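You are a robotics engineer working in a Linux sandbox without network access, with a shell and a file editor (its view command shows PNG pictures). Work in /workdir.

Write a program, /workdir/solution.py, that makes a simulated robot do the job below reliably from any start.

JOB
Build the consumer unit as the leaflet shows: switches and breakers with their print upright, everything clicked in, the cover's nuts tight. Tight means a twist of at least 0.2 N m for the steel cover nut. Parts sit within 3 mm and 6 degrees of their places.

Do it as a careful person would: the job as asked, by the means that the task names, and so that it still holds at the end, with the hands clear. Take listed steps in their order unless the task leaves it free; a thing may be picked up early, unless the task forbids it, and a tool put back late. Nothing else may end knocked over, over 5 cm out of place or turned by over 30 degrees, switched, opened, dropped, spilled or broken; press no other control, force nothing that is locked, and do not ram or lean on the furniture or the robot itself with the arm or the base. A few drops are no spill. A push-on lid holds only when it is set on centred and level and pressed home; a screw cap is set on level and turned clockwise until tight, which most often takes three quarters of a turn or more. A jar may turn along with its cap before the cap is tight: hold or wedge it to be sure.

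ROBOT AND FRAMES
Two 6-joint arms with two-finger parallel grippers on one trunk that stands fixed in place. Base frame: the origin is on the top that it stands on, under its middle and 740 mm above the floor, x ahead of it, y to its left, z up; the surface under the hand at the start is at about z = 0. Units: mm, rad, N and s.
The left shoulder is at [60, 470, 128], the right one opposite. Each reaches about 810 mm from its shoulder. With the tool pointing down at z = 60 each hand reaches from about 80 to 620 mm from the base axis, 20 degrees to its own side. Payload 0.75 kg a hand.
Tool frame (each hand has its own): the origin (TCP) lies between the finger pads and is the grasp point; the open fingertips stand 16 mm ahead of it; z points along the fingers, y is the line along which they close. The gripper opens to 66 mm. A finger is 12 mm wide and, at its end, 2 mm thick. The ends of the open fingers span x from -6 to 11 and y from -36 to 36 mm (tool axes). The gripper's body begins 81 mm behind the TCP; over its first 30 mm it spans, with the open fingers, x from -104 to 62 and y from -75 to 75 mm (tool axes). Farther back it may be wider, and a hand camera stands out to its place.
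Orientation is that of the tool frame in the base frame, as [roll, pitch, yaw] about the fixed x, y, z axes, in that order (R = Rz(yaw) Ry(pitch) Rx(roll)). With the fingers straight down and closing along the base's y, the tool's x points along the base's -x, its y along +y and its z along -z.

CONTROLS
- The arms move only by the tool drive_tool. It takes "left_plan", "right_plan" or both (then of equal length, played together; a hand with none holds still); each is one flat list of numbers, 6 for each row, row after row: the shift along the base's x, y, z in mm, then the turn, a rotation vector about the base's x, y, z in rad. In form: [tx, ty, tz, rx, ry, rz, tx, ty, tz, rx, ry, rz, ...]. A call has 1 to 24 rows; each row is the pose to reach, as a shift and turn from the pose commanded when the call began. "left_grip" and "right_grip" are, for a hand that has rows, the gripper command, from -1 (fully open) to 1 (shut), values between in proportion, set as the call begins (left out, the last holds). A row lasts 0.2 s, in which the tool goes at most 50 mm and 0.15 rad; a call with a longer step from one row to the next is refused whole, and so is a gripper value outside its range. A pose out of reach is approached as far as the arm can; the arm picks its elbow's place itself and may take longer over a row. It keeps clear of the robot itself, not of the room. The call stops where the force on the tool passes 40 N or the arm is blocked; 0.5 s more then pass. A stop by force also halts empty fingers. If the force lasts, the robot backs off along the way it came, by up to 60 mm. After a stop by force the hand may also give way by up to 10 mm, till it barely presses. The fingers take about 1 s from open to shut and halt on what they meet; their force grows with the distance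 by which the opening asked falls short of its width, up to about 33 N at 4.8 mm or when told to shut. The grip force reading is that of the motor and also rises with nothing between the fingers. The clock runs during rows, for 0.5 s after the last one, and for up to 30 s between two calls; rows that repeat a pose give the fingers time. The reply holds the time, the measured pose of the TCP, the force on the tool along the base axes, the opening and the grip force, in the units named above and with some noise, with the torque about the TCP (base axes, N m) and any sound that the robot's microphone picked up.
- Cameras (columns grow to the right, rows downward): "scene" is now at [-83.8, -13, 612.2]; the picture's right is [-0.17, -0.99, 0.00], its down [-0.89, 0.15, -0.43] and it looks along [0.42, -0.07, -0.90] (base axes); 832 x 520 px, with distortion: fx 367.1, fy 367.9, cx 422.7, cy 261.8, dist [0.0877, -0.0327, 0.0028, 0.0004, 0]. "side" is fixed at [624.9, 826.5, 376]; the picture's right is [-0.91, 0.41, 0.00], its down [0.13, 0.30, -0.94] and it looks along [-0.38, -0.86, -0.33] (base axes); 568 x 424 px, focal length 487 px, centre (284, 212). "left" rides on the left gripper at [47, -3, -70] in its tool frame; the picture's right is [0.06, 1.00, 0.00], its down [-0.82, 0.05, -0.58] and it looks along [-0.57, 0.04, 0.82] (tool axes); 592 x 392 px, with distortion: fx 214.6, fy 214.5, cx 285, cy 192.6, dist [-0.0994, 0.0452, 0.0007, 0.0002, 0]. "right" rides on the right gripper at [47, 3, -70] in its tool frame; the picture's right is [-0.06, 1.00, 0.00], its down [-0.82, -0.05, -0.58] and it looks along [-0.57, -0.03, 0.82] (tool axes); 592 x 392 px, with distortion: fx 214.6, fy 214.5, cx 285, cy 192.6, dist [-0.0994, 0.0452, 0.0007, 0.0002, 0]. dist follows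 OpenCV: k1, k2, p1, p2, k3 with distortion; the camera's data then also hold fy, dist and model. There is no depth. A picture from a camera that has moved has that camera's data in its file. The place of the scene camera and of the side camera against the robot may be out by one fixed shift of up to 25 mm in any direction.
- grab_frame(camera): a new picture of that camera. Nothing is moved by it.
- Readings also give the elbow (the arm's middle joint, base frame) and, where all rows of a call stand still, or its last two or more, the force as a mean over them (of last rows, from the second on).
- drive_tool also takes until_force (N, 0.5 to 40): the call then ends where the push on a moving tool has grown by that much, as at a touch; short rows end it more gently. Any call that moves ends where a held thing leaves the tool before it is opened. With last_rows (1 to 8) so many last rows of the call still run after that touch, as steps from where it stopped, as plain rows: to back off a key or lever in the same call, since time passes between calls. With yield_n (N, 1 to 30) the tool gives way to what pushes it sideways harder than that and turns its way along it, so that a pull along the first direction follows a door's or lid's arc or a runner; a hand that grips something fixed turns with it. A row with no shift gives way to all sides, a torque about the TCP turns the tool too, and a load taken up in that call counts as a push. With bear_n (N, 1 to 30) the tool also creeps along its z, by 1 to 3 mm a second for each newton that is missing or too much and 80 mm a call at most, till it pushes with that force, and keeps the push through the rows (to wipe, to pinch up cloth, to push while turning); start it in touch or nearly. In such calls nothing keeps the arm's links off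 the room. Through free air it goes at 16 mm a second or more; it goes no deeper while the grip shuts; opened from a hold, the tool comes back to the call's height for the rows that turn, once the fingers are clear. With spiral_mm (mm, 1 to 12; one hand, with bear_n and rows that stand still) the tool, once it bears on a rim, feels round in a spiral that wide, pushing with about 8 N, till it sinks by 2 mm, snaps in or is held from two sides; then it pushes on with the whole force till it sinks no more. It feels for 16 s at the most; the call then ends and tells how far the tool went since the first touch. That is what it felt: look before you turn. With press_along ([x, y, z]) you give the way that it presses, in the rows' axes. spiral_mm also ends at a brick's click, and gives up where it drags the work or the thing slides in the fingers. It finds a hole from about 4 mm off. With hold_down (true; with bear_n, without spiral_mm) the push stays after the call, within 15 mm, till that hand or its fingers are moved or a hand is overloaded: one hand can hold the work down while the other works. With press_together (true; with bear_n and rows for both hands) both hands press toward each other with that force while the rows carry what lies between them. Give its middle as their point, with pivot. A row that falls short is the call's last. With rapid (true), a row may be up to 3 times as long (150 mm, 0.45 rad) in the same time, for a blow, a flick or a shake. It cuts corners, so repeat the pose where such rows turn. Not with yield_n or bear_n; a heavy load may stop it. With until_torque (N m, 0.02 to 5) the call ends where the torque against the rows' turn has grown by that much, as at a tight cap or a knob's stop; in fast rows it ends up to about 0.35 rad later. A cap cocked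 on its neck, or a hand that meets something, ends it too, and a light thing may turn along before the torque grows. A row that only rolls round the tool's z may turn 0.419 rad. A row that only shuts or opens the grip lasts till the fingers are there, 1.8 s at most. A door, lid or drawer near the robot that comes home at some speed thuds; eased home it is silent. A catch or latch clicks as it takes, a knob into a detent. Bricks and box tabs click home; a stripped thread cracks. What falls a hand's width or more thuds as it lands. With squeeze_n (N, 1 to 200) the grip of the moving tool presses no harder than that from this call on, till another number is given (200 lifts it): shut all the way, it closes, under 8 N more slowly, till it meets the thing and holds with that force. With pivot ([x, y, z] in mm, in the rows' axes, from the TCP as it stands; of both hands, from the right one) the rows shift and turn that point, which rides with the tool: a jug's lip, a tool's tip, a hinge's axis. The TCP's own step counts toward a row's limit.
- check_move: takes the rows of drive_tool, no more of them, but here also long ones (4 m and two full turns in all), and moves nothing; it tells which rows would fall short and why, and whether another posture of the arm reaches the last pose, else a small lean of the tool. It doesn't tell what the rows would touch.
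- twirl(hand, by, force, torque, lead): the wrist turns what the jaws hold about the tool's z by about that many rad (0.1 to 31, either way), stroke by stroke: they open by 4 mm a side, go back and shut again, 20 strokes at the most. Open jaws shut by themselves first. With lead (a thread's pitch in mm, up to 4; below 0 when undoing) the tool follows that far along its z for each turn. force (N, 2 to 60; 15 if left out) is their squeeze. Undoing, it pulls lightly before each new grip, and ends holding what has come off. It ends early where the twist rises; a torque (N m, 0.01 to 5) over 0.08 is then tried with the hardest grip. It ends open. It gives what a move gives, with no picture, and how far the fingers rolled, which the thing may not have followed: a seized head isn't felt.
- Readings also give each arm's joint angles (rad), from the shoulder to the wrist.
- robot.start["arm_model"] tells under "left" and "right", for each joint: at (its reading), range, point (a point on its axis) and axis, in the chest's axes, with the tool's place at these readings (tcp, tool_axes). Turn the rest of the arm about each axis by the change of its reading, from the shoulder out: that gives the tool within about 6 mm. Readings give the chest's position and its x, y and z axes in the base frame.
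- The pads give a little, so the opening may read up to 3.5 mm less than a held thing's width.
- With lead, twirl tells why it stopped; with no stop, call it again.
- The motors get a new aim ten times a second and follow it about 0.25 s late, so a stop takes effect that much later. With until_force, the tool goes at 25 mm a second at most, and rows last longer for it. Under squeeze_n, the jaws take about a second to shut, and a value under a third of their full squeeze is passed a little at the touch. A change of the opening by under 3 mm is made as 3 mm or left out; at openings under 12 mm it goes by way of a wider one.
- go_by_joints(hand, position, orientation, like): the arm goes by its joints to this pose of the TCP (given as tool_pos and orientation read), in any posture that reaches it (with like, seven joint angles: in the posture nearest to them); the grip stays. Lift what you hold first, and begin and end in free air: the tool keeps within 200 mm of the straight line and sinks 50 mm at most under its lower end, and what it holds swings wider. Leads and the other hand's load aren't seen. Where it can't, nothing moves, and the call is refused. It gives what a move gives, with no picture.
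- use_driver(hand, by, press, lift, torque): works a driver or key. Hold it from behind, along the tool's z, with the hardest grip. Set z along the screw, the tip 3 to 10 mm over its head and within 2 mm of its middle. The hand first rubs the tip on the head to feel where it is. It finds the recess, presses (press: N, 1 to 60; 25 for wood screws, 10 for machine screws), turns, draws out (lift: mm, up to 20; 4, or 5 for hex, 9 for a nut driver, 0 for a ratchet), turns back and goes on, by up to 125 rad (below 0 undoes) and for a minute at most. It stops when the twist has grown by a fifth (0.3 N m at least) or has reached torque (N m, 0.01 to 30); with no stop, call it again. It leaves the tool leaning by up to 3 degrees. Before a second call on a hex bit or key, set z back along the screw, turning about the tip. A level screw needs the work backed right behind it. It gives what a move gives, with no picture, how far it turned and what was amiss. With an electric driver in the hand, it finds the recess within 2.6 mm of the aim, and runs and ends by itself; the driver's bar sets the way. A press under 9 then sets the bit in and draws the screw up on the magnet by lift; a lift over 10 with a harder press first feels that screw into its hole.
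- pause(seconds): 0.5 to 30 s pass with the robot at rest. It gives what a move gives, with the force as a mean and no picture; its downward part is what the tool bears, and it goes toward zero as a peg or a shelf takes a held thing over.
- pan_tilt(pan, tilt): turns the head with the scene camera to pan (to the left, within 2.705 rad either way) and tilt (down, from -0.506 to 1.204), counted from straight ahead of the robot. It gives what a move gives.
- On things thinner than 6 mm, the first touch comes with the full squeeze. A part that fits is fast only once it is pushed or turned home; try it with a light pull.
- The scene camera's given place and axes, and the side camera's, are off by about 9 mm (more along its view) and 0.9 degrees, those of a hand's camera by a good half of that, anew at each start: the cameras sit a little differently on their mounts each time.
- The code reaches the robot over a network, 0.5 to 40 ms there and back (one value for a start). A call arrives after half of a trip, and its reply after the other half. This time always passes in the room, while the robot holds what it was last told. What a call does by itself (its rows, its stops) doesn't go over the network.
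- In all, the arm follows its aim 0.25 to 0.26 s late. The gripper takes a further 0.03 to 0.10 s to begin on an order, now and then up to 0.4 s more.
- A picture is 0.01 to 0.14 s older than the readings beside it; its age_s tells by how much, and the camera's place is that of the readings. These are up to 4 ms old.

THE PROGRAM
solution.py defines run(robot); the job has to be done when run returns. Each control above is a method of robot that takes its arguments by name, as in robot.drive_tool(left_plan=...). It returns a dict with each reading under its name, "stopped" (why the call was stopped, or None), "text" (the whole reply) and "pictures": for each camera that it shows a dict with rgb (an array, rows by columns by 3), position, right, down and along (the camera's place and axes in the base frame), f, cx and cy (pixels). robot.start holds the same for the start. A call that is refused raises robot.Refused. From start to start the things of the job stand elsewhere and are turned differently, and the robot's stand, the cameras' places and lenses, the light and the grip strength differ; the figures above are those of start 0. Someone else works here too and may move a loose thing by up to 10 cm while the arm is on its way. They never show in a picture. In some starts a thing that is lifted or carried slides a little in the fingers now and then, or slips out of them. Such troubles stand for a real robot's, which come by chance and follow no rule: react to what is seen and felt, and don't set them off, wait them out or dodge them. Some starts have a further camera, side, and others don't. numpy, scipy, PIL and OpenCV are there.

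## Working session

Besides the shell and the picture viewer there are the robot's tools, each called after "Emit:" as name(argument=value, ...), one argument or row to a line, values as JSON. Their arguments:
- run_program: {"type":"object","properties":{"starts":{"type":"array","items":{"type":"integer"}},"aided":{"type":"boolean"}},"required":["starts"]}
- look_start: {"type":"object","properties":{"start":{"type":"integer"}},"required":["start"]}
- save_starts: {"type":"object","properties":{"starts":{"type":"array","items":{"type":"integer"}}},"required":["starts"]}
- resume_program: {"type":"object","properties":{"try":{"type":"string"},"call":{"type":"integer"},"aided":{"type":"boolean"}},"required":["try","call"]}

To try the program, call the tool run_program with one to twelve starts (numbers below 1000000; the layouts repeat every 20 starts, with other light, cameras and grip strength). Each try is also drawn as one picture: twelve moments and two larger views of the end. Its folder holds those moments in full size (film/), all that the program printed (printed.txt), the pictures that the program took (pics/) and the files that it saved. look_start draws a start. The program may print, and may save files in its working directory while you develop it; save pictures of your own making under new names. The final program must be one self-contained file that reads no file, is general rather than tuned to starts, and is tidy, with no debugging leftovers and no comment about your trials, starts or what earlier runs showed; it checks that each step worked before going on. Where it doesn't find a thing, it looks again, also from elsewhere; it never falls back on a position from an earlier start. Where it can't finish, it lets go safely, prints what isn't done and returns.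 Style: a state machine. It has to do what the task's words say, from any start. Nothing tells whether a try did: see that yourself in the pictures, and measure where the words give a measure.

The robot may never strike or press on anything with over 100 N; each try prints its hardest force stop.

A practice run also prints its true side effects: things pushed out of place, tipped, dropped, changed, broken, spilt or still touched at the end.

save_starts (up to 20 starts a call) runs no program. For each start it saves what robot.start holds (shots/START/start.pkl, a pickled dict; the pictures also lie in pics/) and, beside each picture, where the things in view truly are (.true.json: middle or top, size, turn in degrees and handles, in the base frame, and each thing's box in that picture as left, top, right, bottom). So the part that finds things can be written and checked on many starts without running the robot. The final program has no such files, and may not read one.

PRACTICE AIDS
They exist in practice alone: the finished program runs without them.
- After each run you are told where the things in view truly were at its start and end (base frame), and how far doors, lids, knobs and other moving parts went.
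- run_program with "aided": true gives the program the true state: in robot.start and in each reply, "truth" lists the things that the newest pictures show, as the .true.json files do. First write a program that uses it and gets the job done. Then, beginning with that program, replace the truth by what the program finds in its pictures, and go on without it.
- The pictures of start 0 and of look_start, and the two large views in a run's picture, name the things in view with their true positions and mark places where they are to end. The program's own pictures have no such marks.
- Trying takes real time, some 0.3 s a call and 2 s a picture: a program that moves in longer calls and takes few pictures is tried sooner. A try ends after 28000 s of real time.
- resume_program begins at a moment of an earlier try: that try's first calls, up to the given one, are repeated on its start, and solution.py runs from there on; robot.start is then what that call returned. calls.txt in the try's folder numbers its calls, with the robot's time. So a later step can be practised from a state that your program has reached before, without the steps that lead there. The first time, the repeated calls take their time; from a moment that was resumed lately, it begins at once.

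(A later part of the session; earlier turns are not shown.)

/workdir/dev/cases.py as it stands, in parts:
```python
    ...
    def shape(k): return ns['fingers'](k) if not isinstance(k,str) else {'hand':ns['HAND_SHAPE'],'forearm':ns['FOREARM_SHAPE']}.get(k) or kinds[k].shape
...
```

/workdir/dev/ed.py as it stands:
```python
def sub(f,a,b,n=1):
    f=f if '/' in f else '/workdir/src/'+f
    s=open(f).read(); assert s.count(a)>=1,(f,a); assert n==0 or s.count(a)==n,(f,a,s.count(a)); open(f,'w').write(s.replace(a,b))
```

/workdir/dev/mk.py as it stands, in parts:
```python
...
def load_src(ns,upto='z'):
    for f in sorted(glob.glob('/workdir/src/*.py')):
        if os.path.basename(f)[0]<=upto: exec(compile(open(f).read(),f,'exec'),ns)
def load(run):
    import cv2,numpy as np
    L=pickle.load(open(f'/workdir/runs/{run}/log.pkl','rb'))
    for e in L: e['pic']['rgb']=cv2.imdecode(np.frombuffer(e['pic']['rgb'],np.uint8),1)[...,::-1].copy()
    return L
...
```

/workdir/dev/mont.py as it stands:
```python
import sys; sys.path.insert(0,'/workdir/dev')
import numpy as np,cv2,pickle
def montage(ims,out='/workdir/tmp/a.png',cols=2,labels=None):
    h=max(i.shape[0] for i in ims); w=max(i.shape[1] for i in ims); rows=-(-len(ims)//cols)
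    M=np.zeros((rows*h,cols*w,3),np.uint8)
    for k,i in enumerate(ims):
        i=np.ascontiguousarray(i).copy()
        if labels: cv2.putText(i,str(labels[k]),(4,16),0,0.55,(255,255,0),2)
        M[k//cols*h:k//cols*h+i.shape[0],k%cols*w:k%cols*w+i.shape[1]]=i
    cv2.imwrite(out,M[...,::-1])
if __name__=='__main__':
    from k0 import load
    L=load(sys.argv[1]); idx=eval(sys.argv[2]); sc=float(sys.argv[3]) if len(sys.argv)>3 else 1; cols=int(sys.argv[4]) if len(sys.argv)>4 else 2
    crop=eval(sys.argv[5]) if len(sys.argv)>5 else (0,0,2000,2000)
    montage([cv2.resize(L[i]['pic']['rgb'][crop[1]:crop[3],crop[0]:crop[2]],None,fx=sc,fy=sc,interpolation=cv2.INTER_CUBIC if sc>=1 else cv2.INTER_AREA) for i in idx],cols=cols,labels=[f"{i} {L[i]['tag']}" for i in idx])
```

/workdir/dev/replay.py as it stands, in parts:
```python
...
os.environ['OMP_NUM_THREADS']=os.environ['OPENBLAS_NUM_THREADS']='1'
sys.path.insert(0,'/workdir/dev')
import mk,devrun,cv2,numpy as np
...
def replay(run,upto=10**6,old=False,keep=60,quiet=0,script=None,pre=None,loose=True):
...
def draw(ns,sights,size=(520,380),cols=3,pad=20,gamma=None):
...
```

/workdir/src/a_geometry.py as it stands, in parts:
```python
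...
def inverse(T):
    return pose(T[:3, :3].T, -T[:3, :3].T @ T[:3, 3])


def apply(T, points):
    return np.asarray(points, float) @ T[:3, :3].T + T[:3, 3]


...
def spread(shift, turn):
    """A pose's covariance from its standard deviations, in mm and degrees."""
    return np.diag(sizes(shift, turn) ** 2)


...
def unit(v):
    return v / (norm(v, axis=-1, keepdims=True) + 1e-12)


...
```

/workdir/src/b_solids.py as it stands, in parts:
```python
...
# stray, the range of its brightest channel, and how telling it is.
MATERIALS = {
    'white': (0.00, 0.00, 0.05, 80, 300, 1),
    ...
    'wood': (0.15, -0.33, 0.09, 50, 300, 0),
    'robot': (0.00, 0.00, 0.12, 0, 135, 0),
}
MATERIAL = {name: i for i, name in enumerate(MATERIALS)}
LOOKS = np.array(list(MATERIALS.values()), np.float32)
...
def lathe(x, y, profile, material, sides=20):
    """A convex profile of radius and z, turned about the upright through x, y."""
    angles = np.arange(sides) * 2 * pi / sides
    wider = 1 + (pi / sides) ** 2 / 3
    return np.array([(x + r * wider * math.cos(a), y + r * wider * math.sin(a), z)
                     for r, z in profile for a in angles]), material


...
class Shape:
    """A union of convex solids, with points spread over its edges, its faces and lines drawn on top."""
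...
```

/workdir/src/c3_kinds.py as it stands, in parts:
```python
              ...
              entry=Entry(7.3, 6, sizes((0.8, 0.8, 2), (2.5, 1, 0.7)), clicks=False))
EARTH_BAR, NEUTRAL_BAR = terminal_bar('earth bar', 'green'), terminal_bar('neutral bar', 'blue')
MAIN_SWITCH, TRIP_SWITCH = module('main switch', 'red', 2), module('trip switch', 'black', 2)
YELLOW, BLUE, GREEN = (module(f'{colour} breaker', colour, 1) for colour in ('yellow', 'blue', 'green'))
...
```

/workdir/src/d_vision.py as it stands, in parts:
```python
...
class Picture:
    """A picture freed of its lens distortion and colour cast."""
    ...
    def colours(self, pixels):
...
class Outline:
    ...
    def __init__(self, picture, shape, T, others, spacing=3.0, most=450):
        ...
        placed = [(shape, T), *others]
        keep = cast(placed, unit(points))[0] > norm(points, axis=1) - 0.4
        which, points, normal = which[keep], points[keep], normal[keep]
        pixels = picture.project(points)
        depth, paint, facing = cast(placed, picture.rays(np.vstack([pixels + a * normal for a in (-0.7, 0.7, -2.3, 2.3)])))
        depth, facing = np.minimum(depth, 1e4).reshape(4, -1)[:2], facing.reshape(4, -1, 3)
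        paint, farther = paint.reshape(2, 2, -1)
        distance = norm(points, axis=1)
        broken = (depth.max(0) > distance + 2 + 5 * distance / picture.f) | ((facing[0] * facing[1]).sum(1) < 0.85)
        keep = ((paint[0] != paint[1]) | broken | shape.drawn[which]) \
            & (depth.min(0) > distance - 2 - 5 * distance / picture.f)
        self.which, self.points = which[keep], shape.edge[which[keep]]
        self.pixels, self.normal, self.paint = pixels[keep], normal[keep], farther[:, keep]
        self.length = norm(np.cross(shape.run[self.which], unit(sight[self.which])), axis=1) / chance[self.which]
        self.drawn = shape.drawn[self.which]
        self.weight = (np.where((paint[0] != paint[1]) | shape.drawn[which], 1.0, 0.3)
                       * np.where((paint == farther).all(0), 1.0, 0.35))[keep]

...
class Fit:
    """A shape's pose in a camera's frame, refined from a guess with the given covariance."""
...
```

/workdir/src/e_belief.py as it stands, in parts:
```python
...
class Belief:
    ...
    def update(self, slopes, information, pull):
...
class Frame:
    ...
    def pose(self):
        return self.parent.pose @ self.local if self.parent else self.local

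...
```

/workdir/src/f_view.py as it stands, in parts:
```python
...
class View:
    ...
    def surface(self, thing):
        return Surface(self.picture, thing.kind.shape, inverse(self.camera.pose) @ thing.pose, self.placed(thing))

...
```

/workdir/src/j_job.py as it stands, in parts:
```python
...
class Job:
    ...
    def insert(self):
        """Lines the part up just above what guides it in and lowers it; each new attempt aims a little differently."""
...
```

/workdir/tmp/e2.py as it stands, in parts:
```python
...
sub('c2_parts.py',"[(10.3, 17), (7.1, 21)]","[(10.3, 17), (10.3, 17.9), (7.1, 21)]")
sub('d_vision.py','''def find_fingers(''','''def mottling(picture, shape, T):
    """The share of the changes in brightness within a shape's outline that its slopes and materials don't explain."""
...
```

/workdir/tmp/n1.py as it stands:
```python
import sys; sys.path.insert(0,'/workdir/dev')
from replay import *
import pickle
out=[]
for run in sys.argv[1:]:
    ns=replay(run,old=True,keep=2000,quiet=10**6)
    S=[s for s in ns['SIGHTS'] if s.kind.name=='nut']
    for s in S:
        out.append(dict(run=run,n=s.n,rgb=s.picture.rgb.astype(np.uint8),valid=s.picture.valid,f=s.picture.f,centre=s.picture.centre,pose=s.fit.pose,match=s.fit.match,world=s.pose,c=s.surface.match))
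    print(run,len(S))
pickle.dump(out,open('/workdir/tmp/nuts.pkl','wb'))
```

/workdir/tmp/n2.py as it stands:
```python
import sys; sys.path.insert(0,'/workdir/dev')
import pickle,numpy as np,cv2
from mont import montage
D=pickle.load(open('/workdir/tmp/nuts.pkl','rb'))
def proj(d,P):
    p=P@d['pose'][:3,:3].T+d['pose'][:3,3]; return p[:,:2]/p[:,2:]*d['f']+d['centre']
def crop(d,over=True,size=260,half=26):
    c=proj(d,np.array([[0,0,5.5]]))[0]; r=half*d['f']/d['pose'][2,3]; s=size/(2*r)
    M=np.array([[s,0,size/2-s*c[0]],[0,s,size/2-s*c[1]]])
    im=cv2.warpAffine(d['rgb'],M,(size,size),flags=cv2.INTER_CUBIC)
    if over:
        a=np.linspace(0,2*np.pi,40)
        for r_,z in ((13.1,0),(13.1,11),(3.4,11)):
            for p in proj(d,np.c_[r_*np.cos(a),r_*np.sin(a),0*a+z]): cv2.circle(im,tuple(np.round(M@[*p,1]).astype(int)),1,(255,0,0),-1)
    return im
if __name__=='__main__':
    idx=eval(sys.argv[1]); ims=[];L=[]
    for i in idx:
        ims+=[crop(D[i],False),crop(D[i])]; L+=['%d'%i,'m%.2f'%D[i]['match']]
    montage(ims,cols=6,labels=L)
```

```bash
cd /workdir; export OMP_NUM_THREADS=1 OPENBLAS_NUM_THREADS=1; cat > tmp/n3.py <<'E'
import sys; sys.path.insert(0,'/workdir/dev')
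from replay import *
ns=replay('021_start39',upto=122,old=True,keep=400,quiet=10**6)
S=[s for s in ns['SIGHTS'] if s.kind.name in('trip switch',) and s.n in (107,109,112,116,120)]
seen={}
for s in S: seen[s.n]=s
A=list(seen.values())
ns2=replay('021_start35',upto=188,old=True,keep=400,quiet=10**6)
B=[s for s in ns2['SIGHTS'] if s.kind.name in('neutral bar',) and s.n in (187,)][-1:]
for s in A+B:
    print(s.n,s.fit.match,s.surface.match)
    for p in np.unique(s.surface.paint):
        c=s.surface.colours[s.surface.paint==p]; t=ns['tints'](c); print('   ',list(ns['MATERIALS'])[p],len(c),np.percentile(np.array(t),[15,50,85],axis=1).round(2).T.tolist())
draw(ns,A+B,pad=60)
E
timeout 550 python3 tmp/n3.py
```

```text
107 0.9917883661848281 0.9855886358993587
    white 174 [[-0.03, -0.02, -0.01], [-0.0, 0.01, 0.03], [149.68, 159.8, 173.7]]
    black 20 [[-0.02, 0.06, 0.12], [-0.17, -0.07, 0.05], [24.69, 36.51, 53.33]]
109 0.6993895695799633 0.5918849280375901
    white 141 [[-0.03, -0.03, 0.11], [-0.17, 0.02, 0.03], [60.53, 186.28, 213.82]]
    black 59 [[0.02, 0.13, 0.16], [-0.26, -0.2, 0.01], [12.3, 21.19, 47.87]]
    steel 38 [[0.1, 0.13, 0.16], [-0.25, -0.22, -0.18], [45.69, 62.03, 78.99]]
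112 0.7199125581530724 0.7899997575961991
    white 140 [[-0.03, -0.02, 0.15], [-0.18, 0.02, 0.03], [67.24, 171.01, 198.66]]
    black 58 [[0.1, 0.14, 0.18], [-0.26, -0.21, -0.08], [11.04, 29.11, 70.27]]
    steel 28 [[0.09, 0.16, 0.18], [-0.24, -0.2, -0.17], [39.28, 49.89, 69.84]]
116 0.8236832490599059 0.8351395772674326
    white 136 [[-0.04, -0.02, 0.07], [-0.16, 0.02, 0.03], [70.05, 189.14, 206.75]]
    black 56 [[0.05, 0.12, 0.15], [-0.24, -0.2, -0.04], [18.41, 30.26, 37.83]]
    steel 29 [[0.09, 0.11, 0.13], [-0.21, -0.2, -0.18], [55.62, 65.91, 81.17]]
120 0.664343278426165 0.6311925861970321
    white 137 [[-0.04, -0.02, 0.18], [-0.19, 0.02, 0.04], [60.95, 173.9, 226.14]]
    black 57 [[0.1, 0.16, 0.2], [-0.26, -0.22, -0.11], [17.53, 28.24, 70.19]]
    steel 19 [[0.11, 0.16, 0.18], [-0.2, -0.17, -0.11], [32.86, 35.62, 47.88]]
```

View /workdir/tmp/a.png

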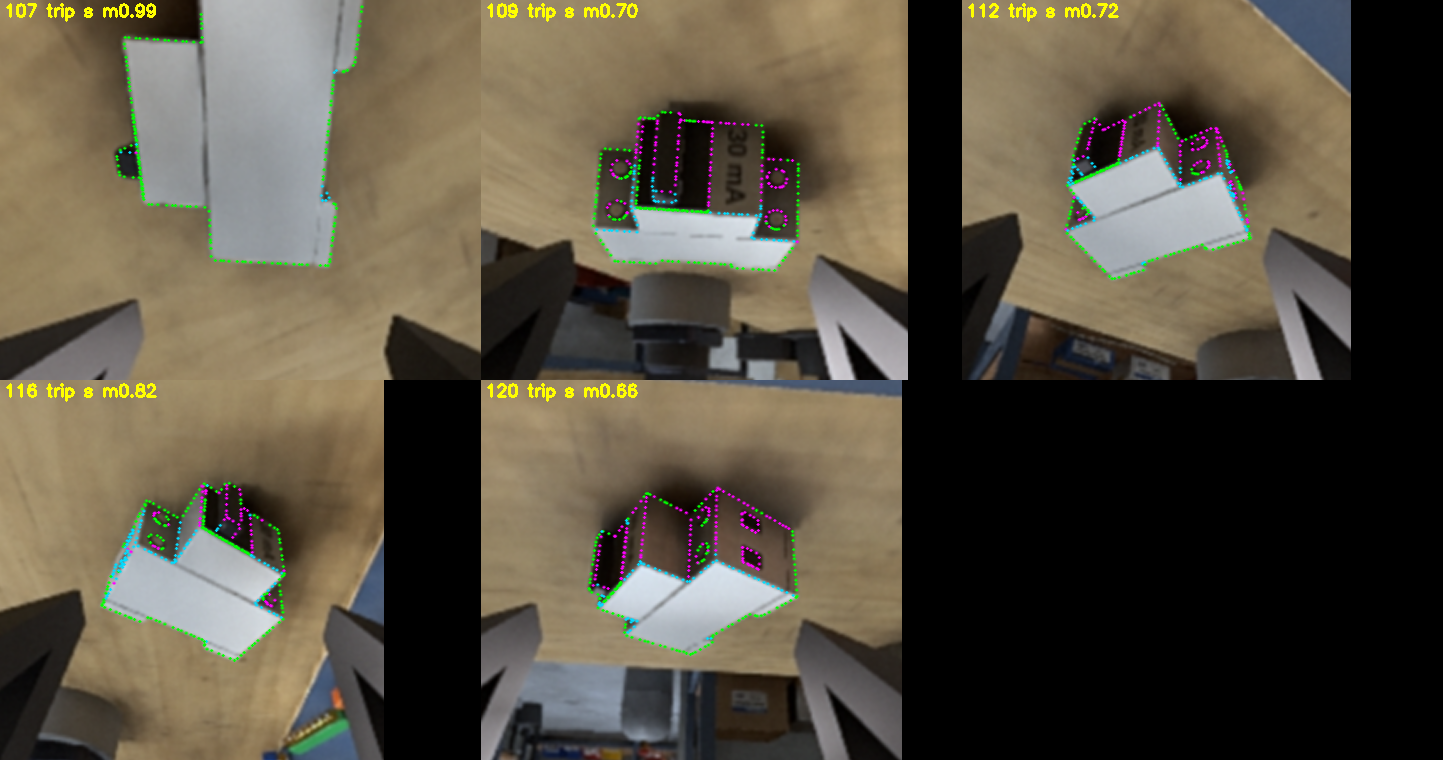

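```bash
cd /workdir; export OMP_NUM_THREADS=1 OPENBLAS_NUM_THREADS=1; cp -r src tmp/src_v21; cat dev/ed.py; sed -n 60,158p src/b_solids.py; sed -i 's/rgb=s.picture.rgb.astype(np.uint8)/rgb=np.clip(s.picture.rgb,0,255).astype(np.uint8)/' tmp/n1.py; timeout 550 python3 tmp/n1.py 021_start34 021_start31 021_start32 021_start33
```

```text
def sub(f,a,b,n=1):
    f=f if '/' in f else '/workdir/src/'+f
    s=open(f).read(); assert s.count(a)>=1,(f,a); assert n==0 or s.count(a)==n,(f,a,s.count(a)); open(f,'w').write(s.replace(a,b))
    hull = ConvexHull(corners)
    planes, of_triangle = [], []
    for equation in hull.equations:
        same = [i for i, p in enumerate(planes) if np.abs(p - equation).max() < 1e-5]
        of_triangle.append(same[0] if same else len(planes))
        if not same:
            planes.append(equation)
    edges = []
    for i, (triangle, neighbours) in enumerate(zip(hull.simplices, hull.neighbors)):
        for k, j in enumerate(neighbours):
            if i < j and of_triangle[i] != of_triangle[j]:
                edges.append((corners[np.delete(triangle, k)], hull.equations[i, :3], hull.equations[j, :3]))
    return np.array(planes), edges, [(corners[t], e[:3]) for t, e in zip(hull.simplices, hull.equations)]


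class Shape:
    """A union of convex solids, with points spread over its edges, its faces and lines drawn on top."""

    def __init__(self, solids, pitch=1.2, lowest=-np.inf, lines=()):
        def strewn(a, b, left, right):
            n = max(1, round(norm(b - a) / pitch))
            return [(*(a + (b - a) * (i + 0.5) / n), *((b - a) / n), *left, *right) for i in range(n)]

        planes, first, paint, face_rows = [], [], [], []
        edge_rows = [row for ends in lines for row in strewn(*np.array(ends, float), UP, UP)]
        draw = np.random.default_rng(0)
        for corners, material in solids:
            own, edges, triangles = facets(corners)
            first.append(len(paint))
            planes.append(own)
            paint += [MATERIAL[material]] * len(own)
            for ends, left, right in edges:
                edge_rows += strewn(*ends, left, right)
            for (a, b, c), normal in triangles:
                n = int(norm(np.cross(b - a, c - a)) / 2 / (2.5 * pitch) ** 2 + draw.random())
                face_rows += [(*p, *normal, MATERIAL[material])
                              for p in draw.dirichlet((1, 1, 1), n) @ np.array([a, b, c])]
        self.solids = solids
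        self.planes = np.vstack(planes).astype(np.float32)
        self.first, self.paint = np.array(first), np.array(paint)
        self.corners = np.vstack([corners for corners, _ in solids])
        self.low, self.high = self.corners.min(0), self.corners.max(0)
        self.middle, self.radius = (self.low + self.high) / 2, norm(self.high - self.low) / 2
        self.solid_middle = np.array([(c.min(0) + c.max(0)) / 2 for c, _ in solids])
        self.solid_radius = np.array([norm(c.max(0) - c.min(0)) / 2 for c, _ in solids])
        self.hull = self.corners[ConvexHull(self.corners).vertices]
        edge_rows, face_rows = np.array(edge_rows), np.array(face_rows)
        edge_rows = edge_rows[(self.distance(edge_rows[:, :3]) > -0.05) & (edge_rows[:, 2] > lowest)]
        face_rows = face_rows[self.distance(face_rows[:, :3] + 0.05 * face_rows[:, 3:6]) > 0]
        # Any first few of the face points are a fair sample, with more than their share on small patches.
        counts = np.bincount(face_rows[:, 6].astype(int))[face_rows[:, 6].astype(int)]
        face_rows = face_rows[np.argsort(draw.random(len(face_rows)) * counts ** 0.5)]
        self.edge, self.run, self.left, self.right = np.split(edge_rows, 4, axis=1)
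        self.drawn = (self.left == self.right).all(1)
        self.sharp = self.drawn | ((self.left * self.right).sum(1) < math.cos(radians(28)))
        self.edge_lot = np.arange(len(self.edge)) * 0.6180339887 % 1
        self.face, self.face_normal = face_rows[:, :3], face_rows[:, 3:6]
        self.face_paint, self.face_area = face_rows[:, 6].astype(int), (2.5 * pitch) ** 2

    def distance(self, points):
        """Roughly how far points lie outside the shape; below zero inside."""
        return functools.reduce(np.minimum, ((planes[:, :3] @ points.T + planes[:, 3:]).max(0)
                                             for planes in np.split(self.planes, self.first[1:])))

    def cast(self, eye, rays):
        """Where unit rays from the eye first meet the shape: the distance and the plane."""
        depth, plane = np.full(len(rays), np.inf, np.float32), np.zeros(len(rays), int)
        offset = self.solid_middle - eye
        along = rays @ offset.T
        near = ((offset ** 2).sum(1) - along ** 2 < self.solid_radius ** 2) & (along > -self.solid_radius)
        ends = np.append(self.first[1:], len(self.planes))
        heights = self.planes[:, :3] @ eye + self.planes[:, 3]
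        for k in np.flatnonzero(near.any(0)):
            which, own = np.flatnonzero(near[:, k]), slice(self.first[k], ends[k])
            slope = self.planes[own, :3] @ rays[which].T + 1e-12
            at = -heights[own, None] / slope
            entering = np.where(slope < 0, at, -np.inf)
            enter, leave = entering.max(0), np.where(slope > 0, at, np.inf).min(0)
            hit = (enter < leave) & (enter > 0) & (enter < depth[which])
            depth[which[hit]] = enter[hit]
            plane[which[hit]] = entering[:, hit].argmax(0) + self.first[k]
        return depth, plane


def cast(placed, rays):
    """Casts unit rays from a camera into shapes placed in its frame: distance, material, normal."""
    depth, paint = np.full(len(rays), np.inf, np.float32), np.full(len(rays), NOTHING)
    normal = np.zeros((len(rays), 3))
    for shape, T in placed:
        middle = apply(T, shape.middle)
        along = rays @ middle
        which = np.flatnonzero((middle @ middle - along ** 2 < shape.radius ** 2) & (along > -shape.radius))
        if len(which):
            reach, plane = shape.cast(-T[:3, :3].T @ T[:3, 3], rays[which] @ T[:3, :3])
            nearer = reach < depth[which]
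            which, plane = which[nearer], plane[nearer]
            depth[which], paint[which] = reach[nearer], shape.paint[plane]
            normal[which] = shape.planes[plane, :3] @ T[:3, :3].T
    return depth, paint, normal
021_start34 84
021_start31 69
021_start32 55
021_start33 53
```

```bash
cd /workdir; export OMP_NUM_THREADS=1 OPENBLAS_NUM_THREADS=1; python3 - <<'E'
import sys; sys.path.insert(0,'dev')
from ed import sub
sub('b_solids.py',"    'robot': (0.00, 0.00, 0.12, 0, 135, 0),\n","    'robot': (0.00, 0.00, 0.12, 0, 135, 0),\n    'mirror': (0.00, 0.00, 9, 0, 999, 0),\n")
sub('d_vision.py',"""        broken = (depth.max(0) > distance + 2 + 5 * distance / picture.f) | ((facing[0] * facing[1]).sum(1) < 0.85)
        keep = ((paint[0] != paint[1]) | broken | shape.drawn[which]) \\
            & (depth.min(0) > distance - 2 - 5 * distance / picture.f)
""","""        free, hidden = (way * (end - distance) > 2 + 5 * distance / picture.f
                        for way, end in ((1, depth.max(0)), (-1, depth.min(0))))
        keep = ((paint[0] != paint[1]) | free | ((facing[0] * facing[1]).sum(1) < 0.85) | shape.drawn[which]) \\
            & ~hidden & ~(free & (paint == MATERIAL['mirror']).any(0))
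""")
E
cat > tmp/n4.py <<'E'
import sys; sys.path.insert(0,'/workdir/dev')
import mk,pickle,numpy as np
ns={}; mk.load_src(ns); globals().update({k:v for k,v in ns.items() if not k.startswith('__')})
np.set_printoptions(suppress=True,precision=2,linewidth=200)
D=pickle.load(open('/workdir/tmp/nuts.pkl','rb'))
def pic(d):
    p=Picture.__new__(Picture); p.rgb=d['rgb'].astype(np.float32); p.valid=d['valid']; p.f=d['f']; p.centre=d['centre']; p.height,p.width=p.valid.shape; p.maps={}; return p
seen=set(); FLAT=[]; HELD=[]
for i,d in enumerate(D):
    k=(d['run'],d['n'])
    if k in seen or d['match']<0.65 or norm(d['pose'][:3,3])>250: continue
    seen.add(k); W=d['world']; d['eye']=W@inverse(d['pose']); d['pic']=pic(d); d['i']=i
    if W[2,3]<15 and not (d['run'][-2:] in('32','31') and d['n']<58) and not (d['run'][-2:]=='33' and d['n']>200): FLAT.append(d)
    elif W[2,3]>85: HELD.append(d)
def model(ro,rt,ch,rh,hole='mirror'):
    return Shape([lathe(0,0,[(rt,0),(ro,ch)],'steel',24),lathe(0,0,[(ro,ch),(ro,11-ch)],'mirror',24),lathe(0,0,[(ro,11-ch),(rt,11)],'steel',24),lathe(0,0,[(rh,-0.1),(rh,11.1)],hole,12)],0.6)
def run(shape,S,tilt=5):
    R=[]
    for d in S:
        eye=d['eye']; top=apply(d['world'],np.array([0,0,11.])); ray=top-eye[:3,3]
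        g=9 if d['world'][2,3]>3.5 or d['world'][0,3]>240 else 0
        top=eye[:3,3]+ray*(g+11-eye[2,3])/ray[2]
        G=inverse(eye)@pose(None,top-11*UP)
        f=Fit(d['pic'],shape,G,spread(2,tilt)); d['fit']=f
        a=apply(f.pose,np.array([0,0,11.])); b=apply(G,np.array([0,0,11.]))
        v=unit(b); slant=lambda T: np.degrees(np.arccos(-v@T[:3,2]))
        R.append((f.match,100*(norm(a)/norm(b)-1),slant(f.pose)-slant(G),slant(G),norm(b)))
    return np.array(R)
if __name__=='__main__':
    print(len(FLAT),len(HELD))
    old=Shape([lathe(0, 0, [(13.1, 0), (13.1, 11)], 'steel', 24), lathe(0, 0, [(3.4, -0.1), (3.4, 11.1)], 'black', 10)],0.6)
    for name,sh in [('old',old)]+[(a,model(*a)) for a in eval(sys.argv[1])]:
        R=run(sh,FLAT); out=''
        for m in (R[:,4]<125,R[:,4]>=125):
            r=R[m]; o=r[r[:,3]>20]; out+=' | n%d m %.2f/%.2f dist%% %.1f+-%.1f slant %.1f+-%.1f'%(len(r),np.percentile(r[:,0],10),r[:,0].mean(),np.median(r[:,1]),r[:,1].std(),np.median(o[:,2]),o[:,2].std())
        print(name,out)
E
timeout 550 python3 tmp/n4.py "[(13,12,1,3.1),(13,12,1,3.1,'black'),(13,11.5,1.5,3.1),(13,12.4,0.6,3.1),(12.7,11.7,1,3.1),(12.7,12.2,0.5,3.1),(12.4,11.5,1,3.1),(13,12,1,2.8),(13,12,1,3.4)]"
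```

```text
76 44
old  | n33 m 0.79/0.87 dist% -0.2+-3.5 slant -10.3+-7.1 | n43 m 0.88/0.96 dist% -0.4+-2.8 slant 2.1+-8.2
(13, 12, 1, 3.1)  | n33 m 0.94/0.95 dist% -5.0+-2.1 slant -1.5+-1.2 | n43 m 0.99/0.99 dist% -3.0+-2.5 slant -0.9+-4.6
(13, 12, 1, 3.1, 'black')  | n33 m 0.94/0.95 dist% -4.9+-2.1 slant -1.7+-1.1 | n43 m 0.99/0.99 dist% -3.1+-2.2 slant -0.9+-5.6
(13, 11.5, 1.5, 3.1)  | n33 m 0.90/0.93 dist% -5.0+-2.0 slant -1.9+-1.2 | n43 m 0.94/0.96 dist% -3.2+-2.0 slant -2.4+-4.9
(13, 12.4, 0.6, 3.1)  | n33 m 0.96/0.98 dist% -4.8+-2.2 slant -0.9+-1.3 | n43 m 1.00/1.00 dist% -2.9+-2.3 slant -1.2+-5.5
(12.7, 11.7, 1, 3.1)  | n33 m 0.94/0.95 dist% -7.1+-2.0 slant -1.8+-1.1 | n43 m 0.99/0.99 dist% -5.0+-2.5 slant -1.9+-5.0
(12.7, 12.2, 0.5, 3.1)  | n33 m 0.97/0.98 dist% -6.7+-2.0 slant -0.9+-1.3 | n43 m 1.00/1.00 dist% -5.1+-2.8 slant -1.1+-5.2
(12.4, 11.5, 1, 3.1)  | n33 m 0.95/0.96 dist% -9.1+-1.9 slant -1.5+-1.2 | n43 m 0.99/0.99 dist% -6.4+-2.5 slant -2.6+-5.4
(13, 12, 1, 2.8)  | n33 m 0.94/0.95 dist% -5.0+-2.2 slant -1.5+-1.2 | n43 m 0.99/0.99 dist% -3.0+-3.2 slant -1.0+-4.4
(13, 12, 1, 3.4)  | n33 m 0.94/0.95 dist% -4.9+-2.1 slant -1.4+-1.2 | n43 m 0.99/0.99 dist% -3.1+-3.0 slant -1.2+-4.7
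```

```bash
cd /workdir; export OMP_NUM_THREADS=1 OPENBLAS_NUM_THREADS=1; cat > tmp/n5.py <<'E'
import sys; sys.path.insert(0,'/workdir/tmp')
from n4 import *
import n2
from mont import montage
sh=model(13,12.4,0.6,3.1); L=[]
seen=set()
for i,d in enumerate(D):
    k=(d['run'],d['n'])
    if k in seen or d['match']<0.5 or norm(d['pose'][:3,3])>250: continue
    seen.add(k); f=Fit(pic(d),sh,d['pose'],spread(3,5)); v=unit(f.pose[:3,3]); L.append((np.degrees(np.arccos(abs(v@f.pose[:3,2]))),i,f))
L.sort(key=lambda l:-l[0]); ims=[];T=[]
for s,i,f in L[:18]:
    d=dict(D[i],pose=f.pose); d['rgb']=((d['rgb']/255)**0.65*255).astype(np.uint8); ims.append(n2.crop(d,False,half=28)); T.append('%d s%.0f z%.0f m%.2f'%(i,s,D[i]['world'][2,3],f.match))
montage(ims,cols=6,labels=T)
E
timeout 550 python3 tmp/n5.py
```

```text
(no output)
```

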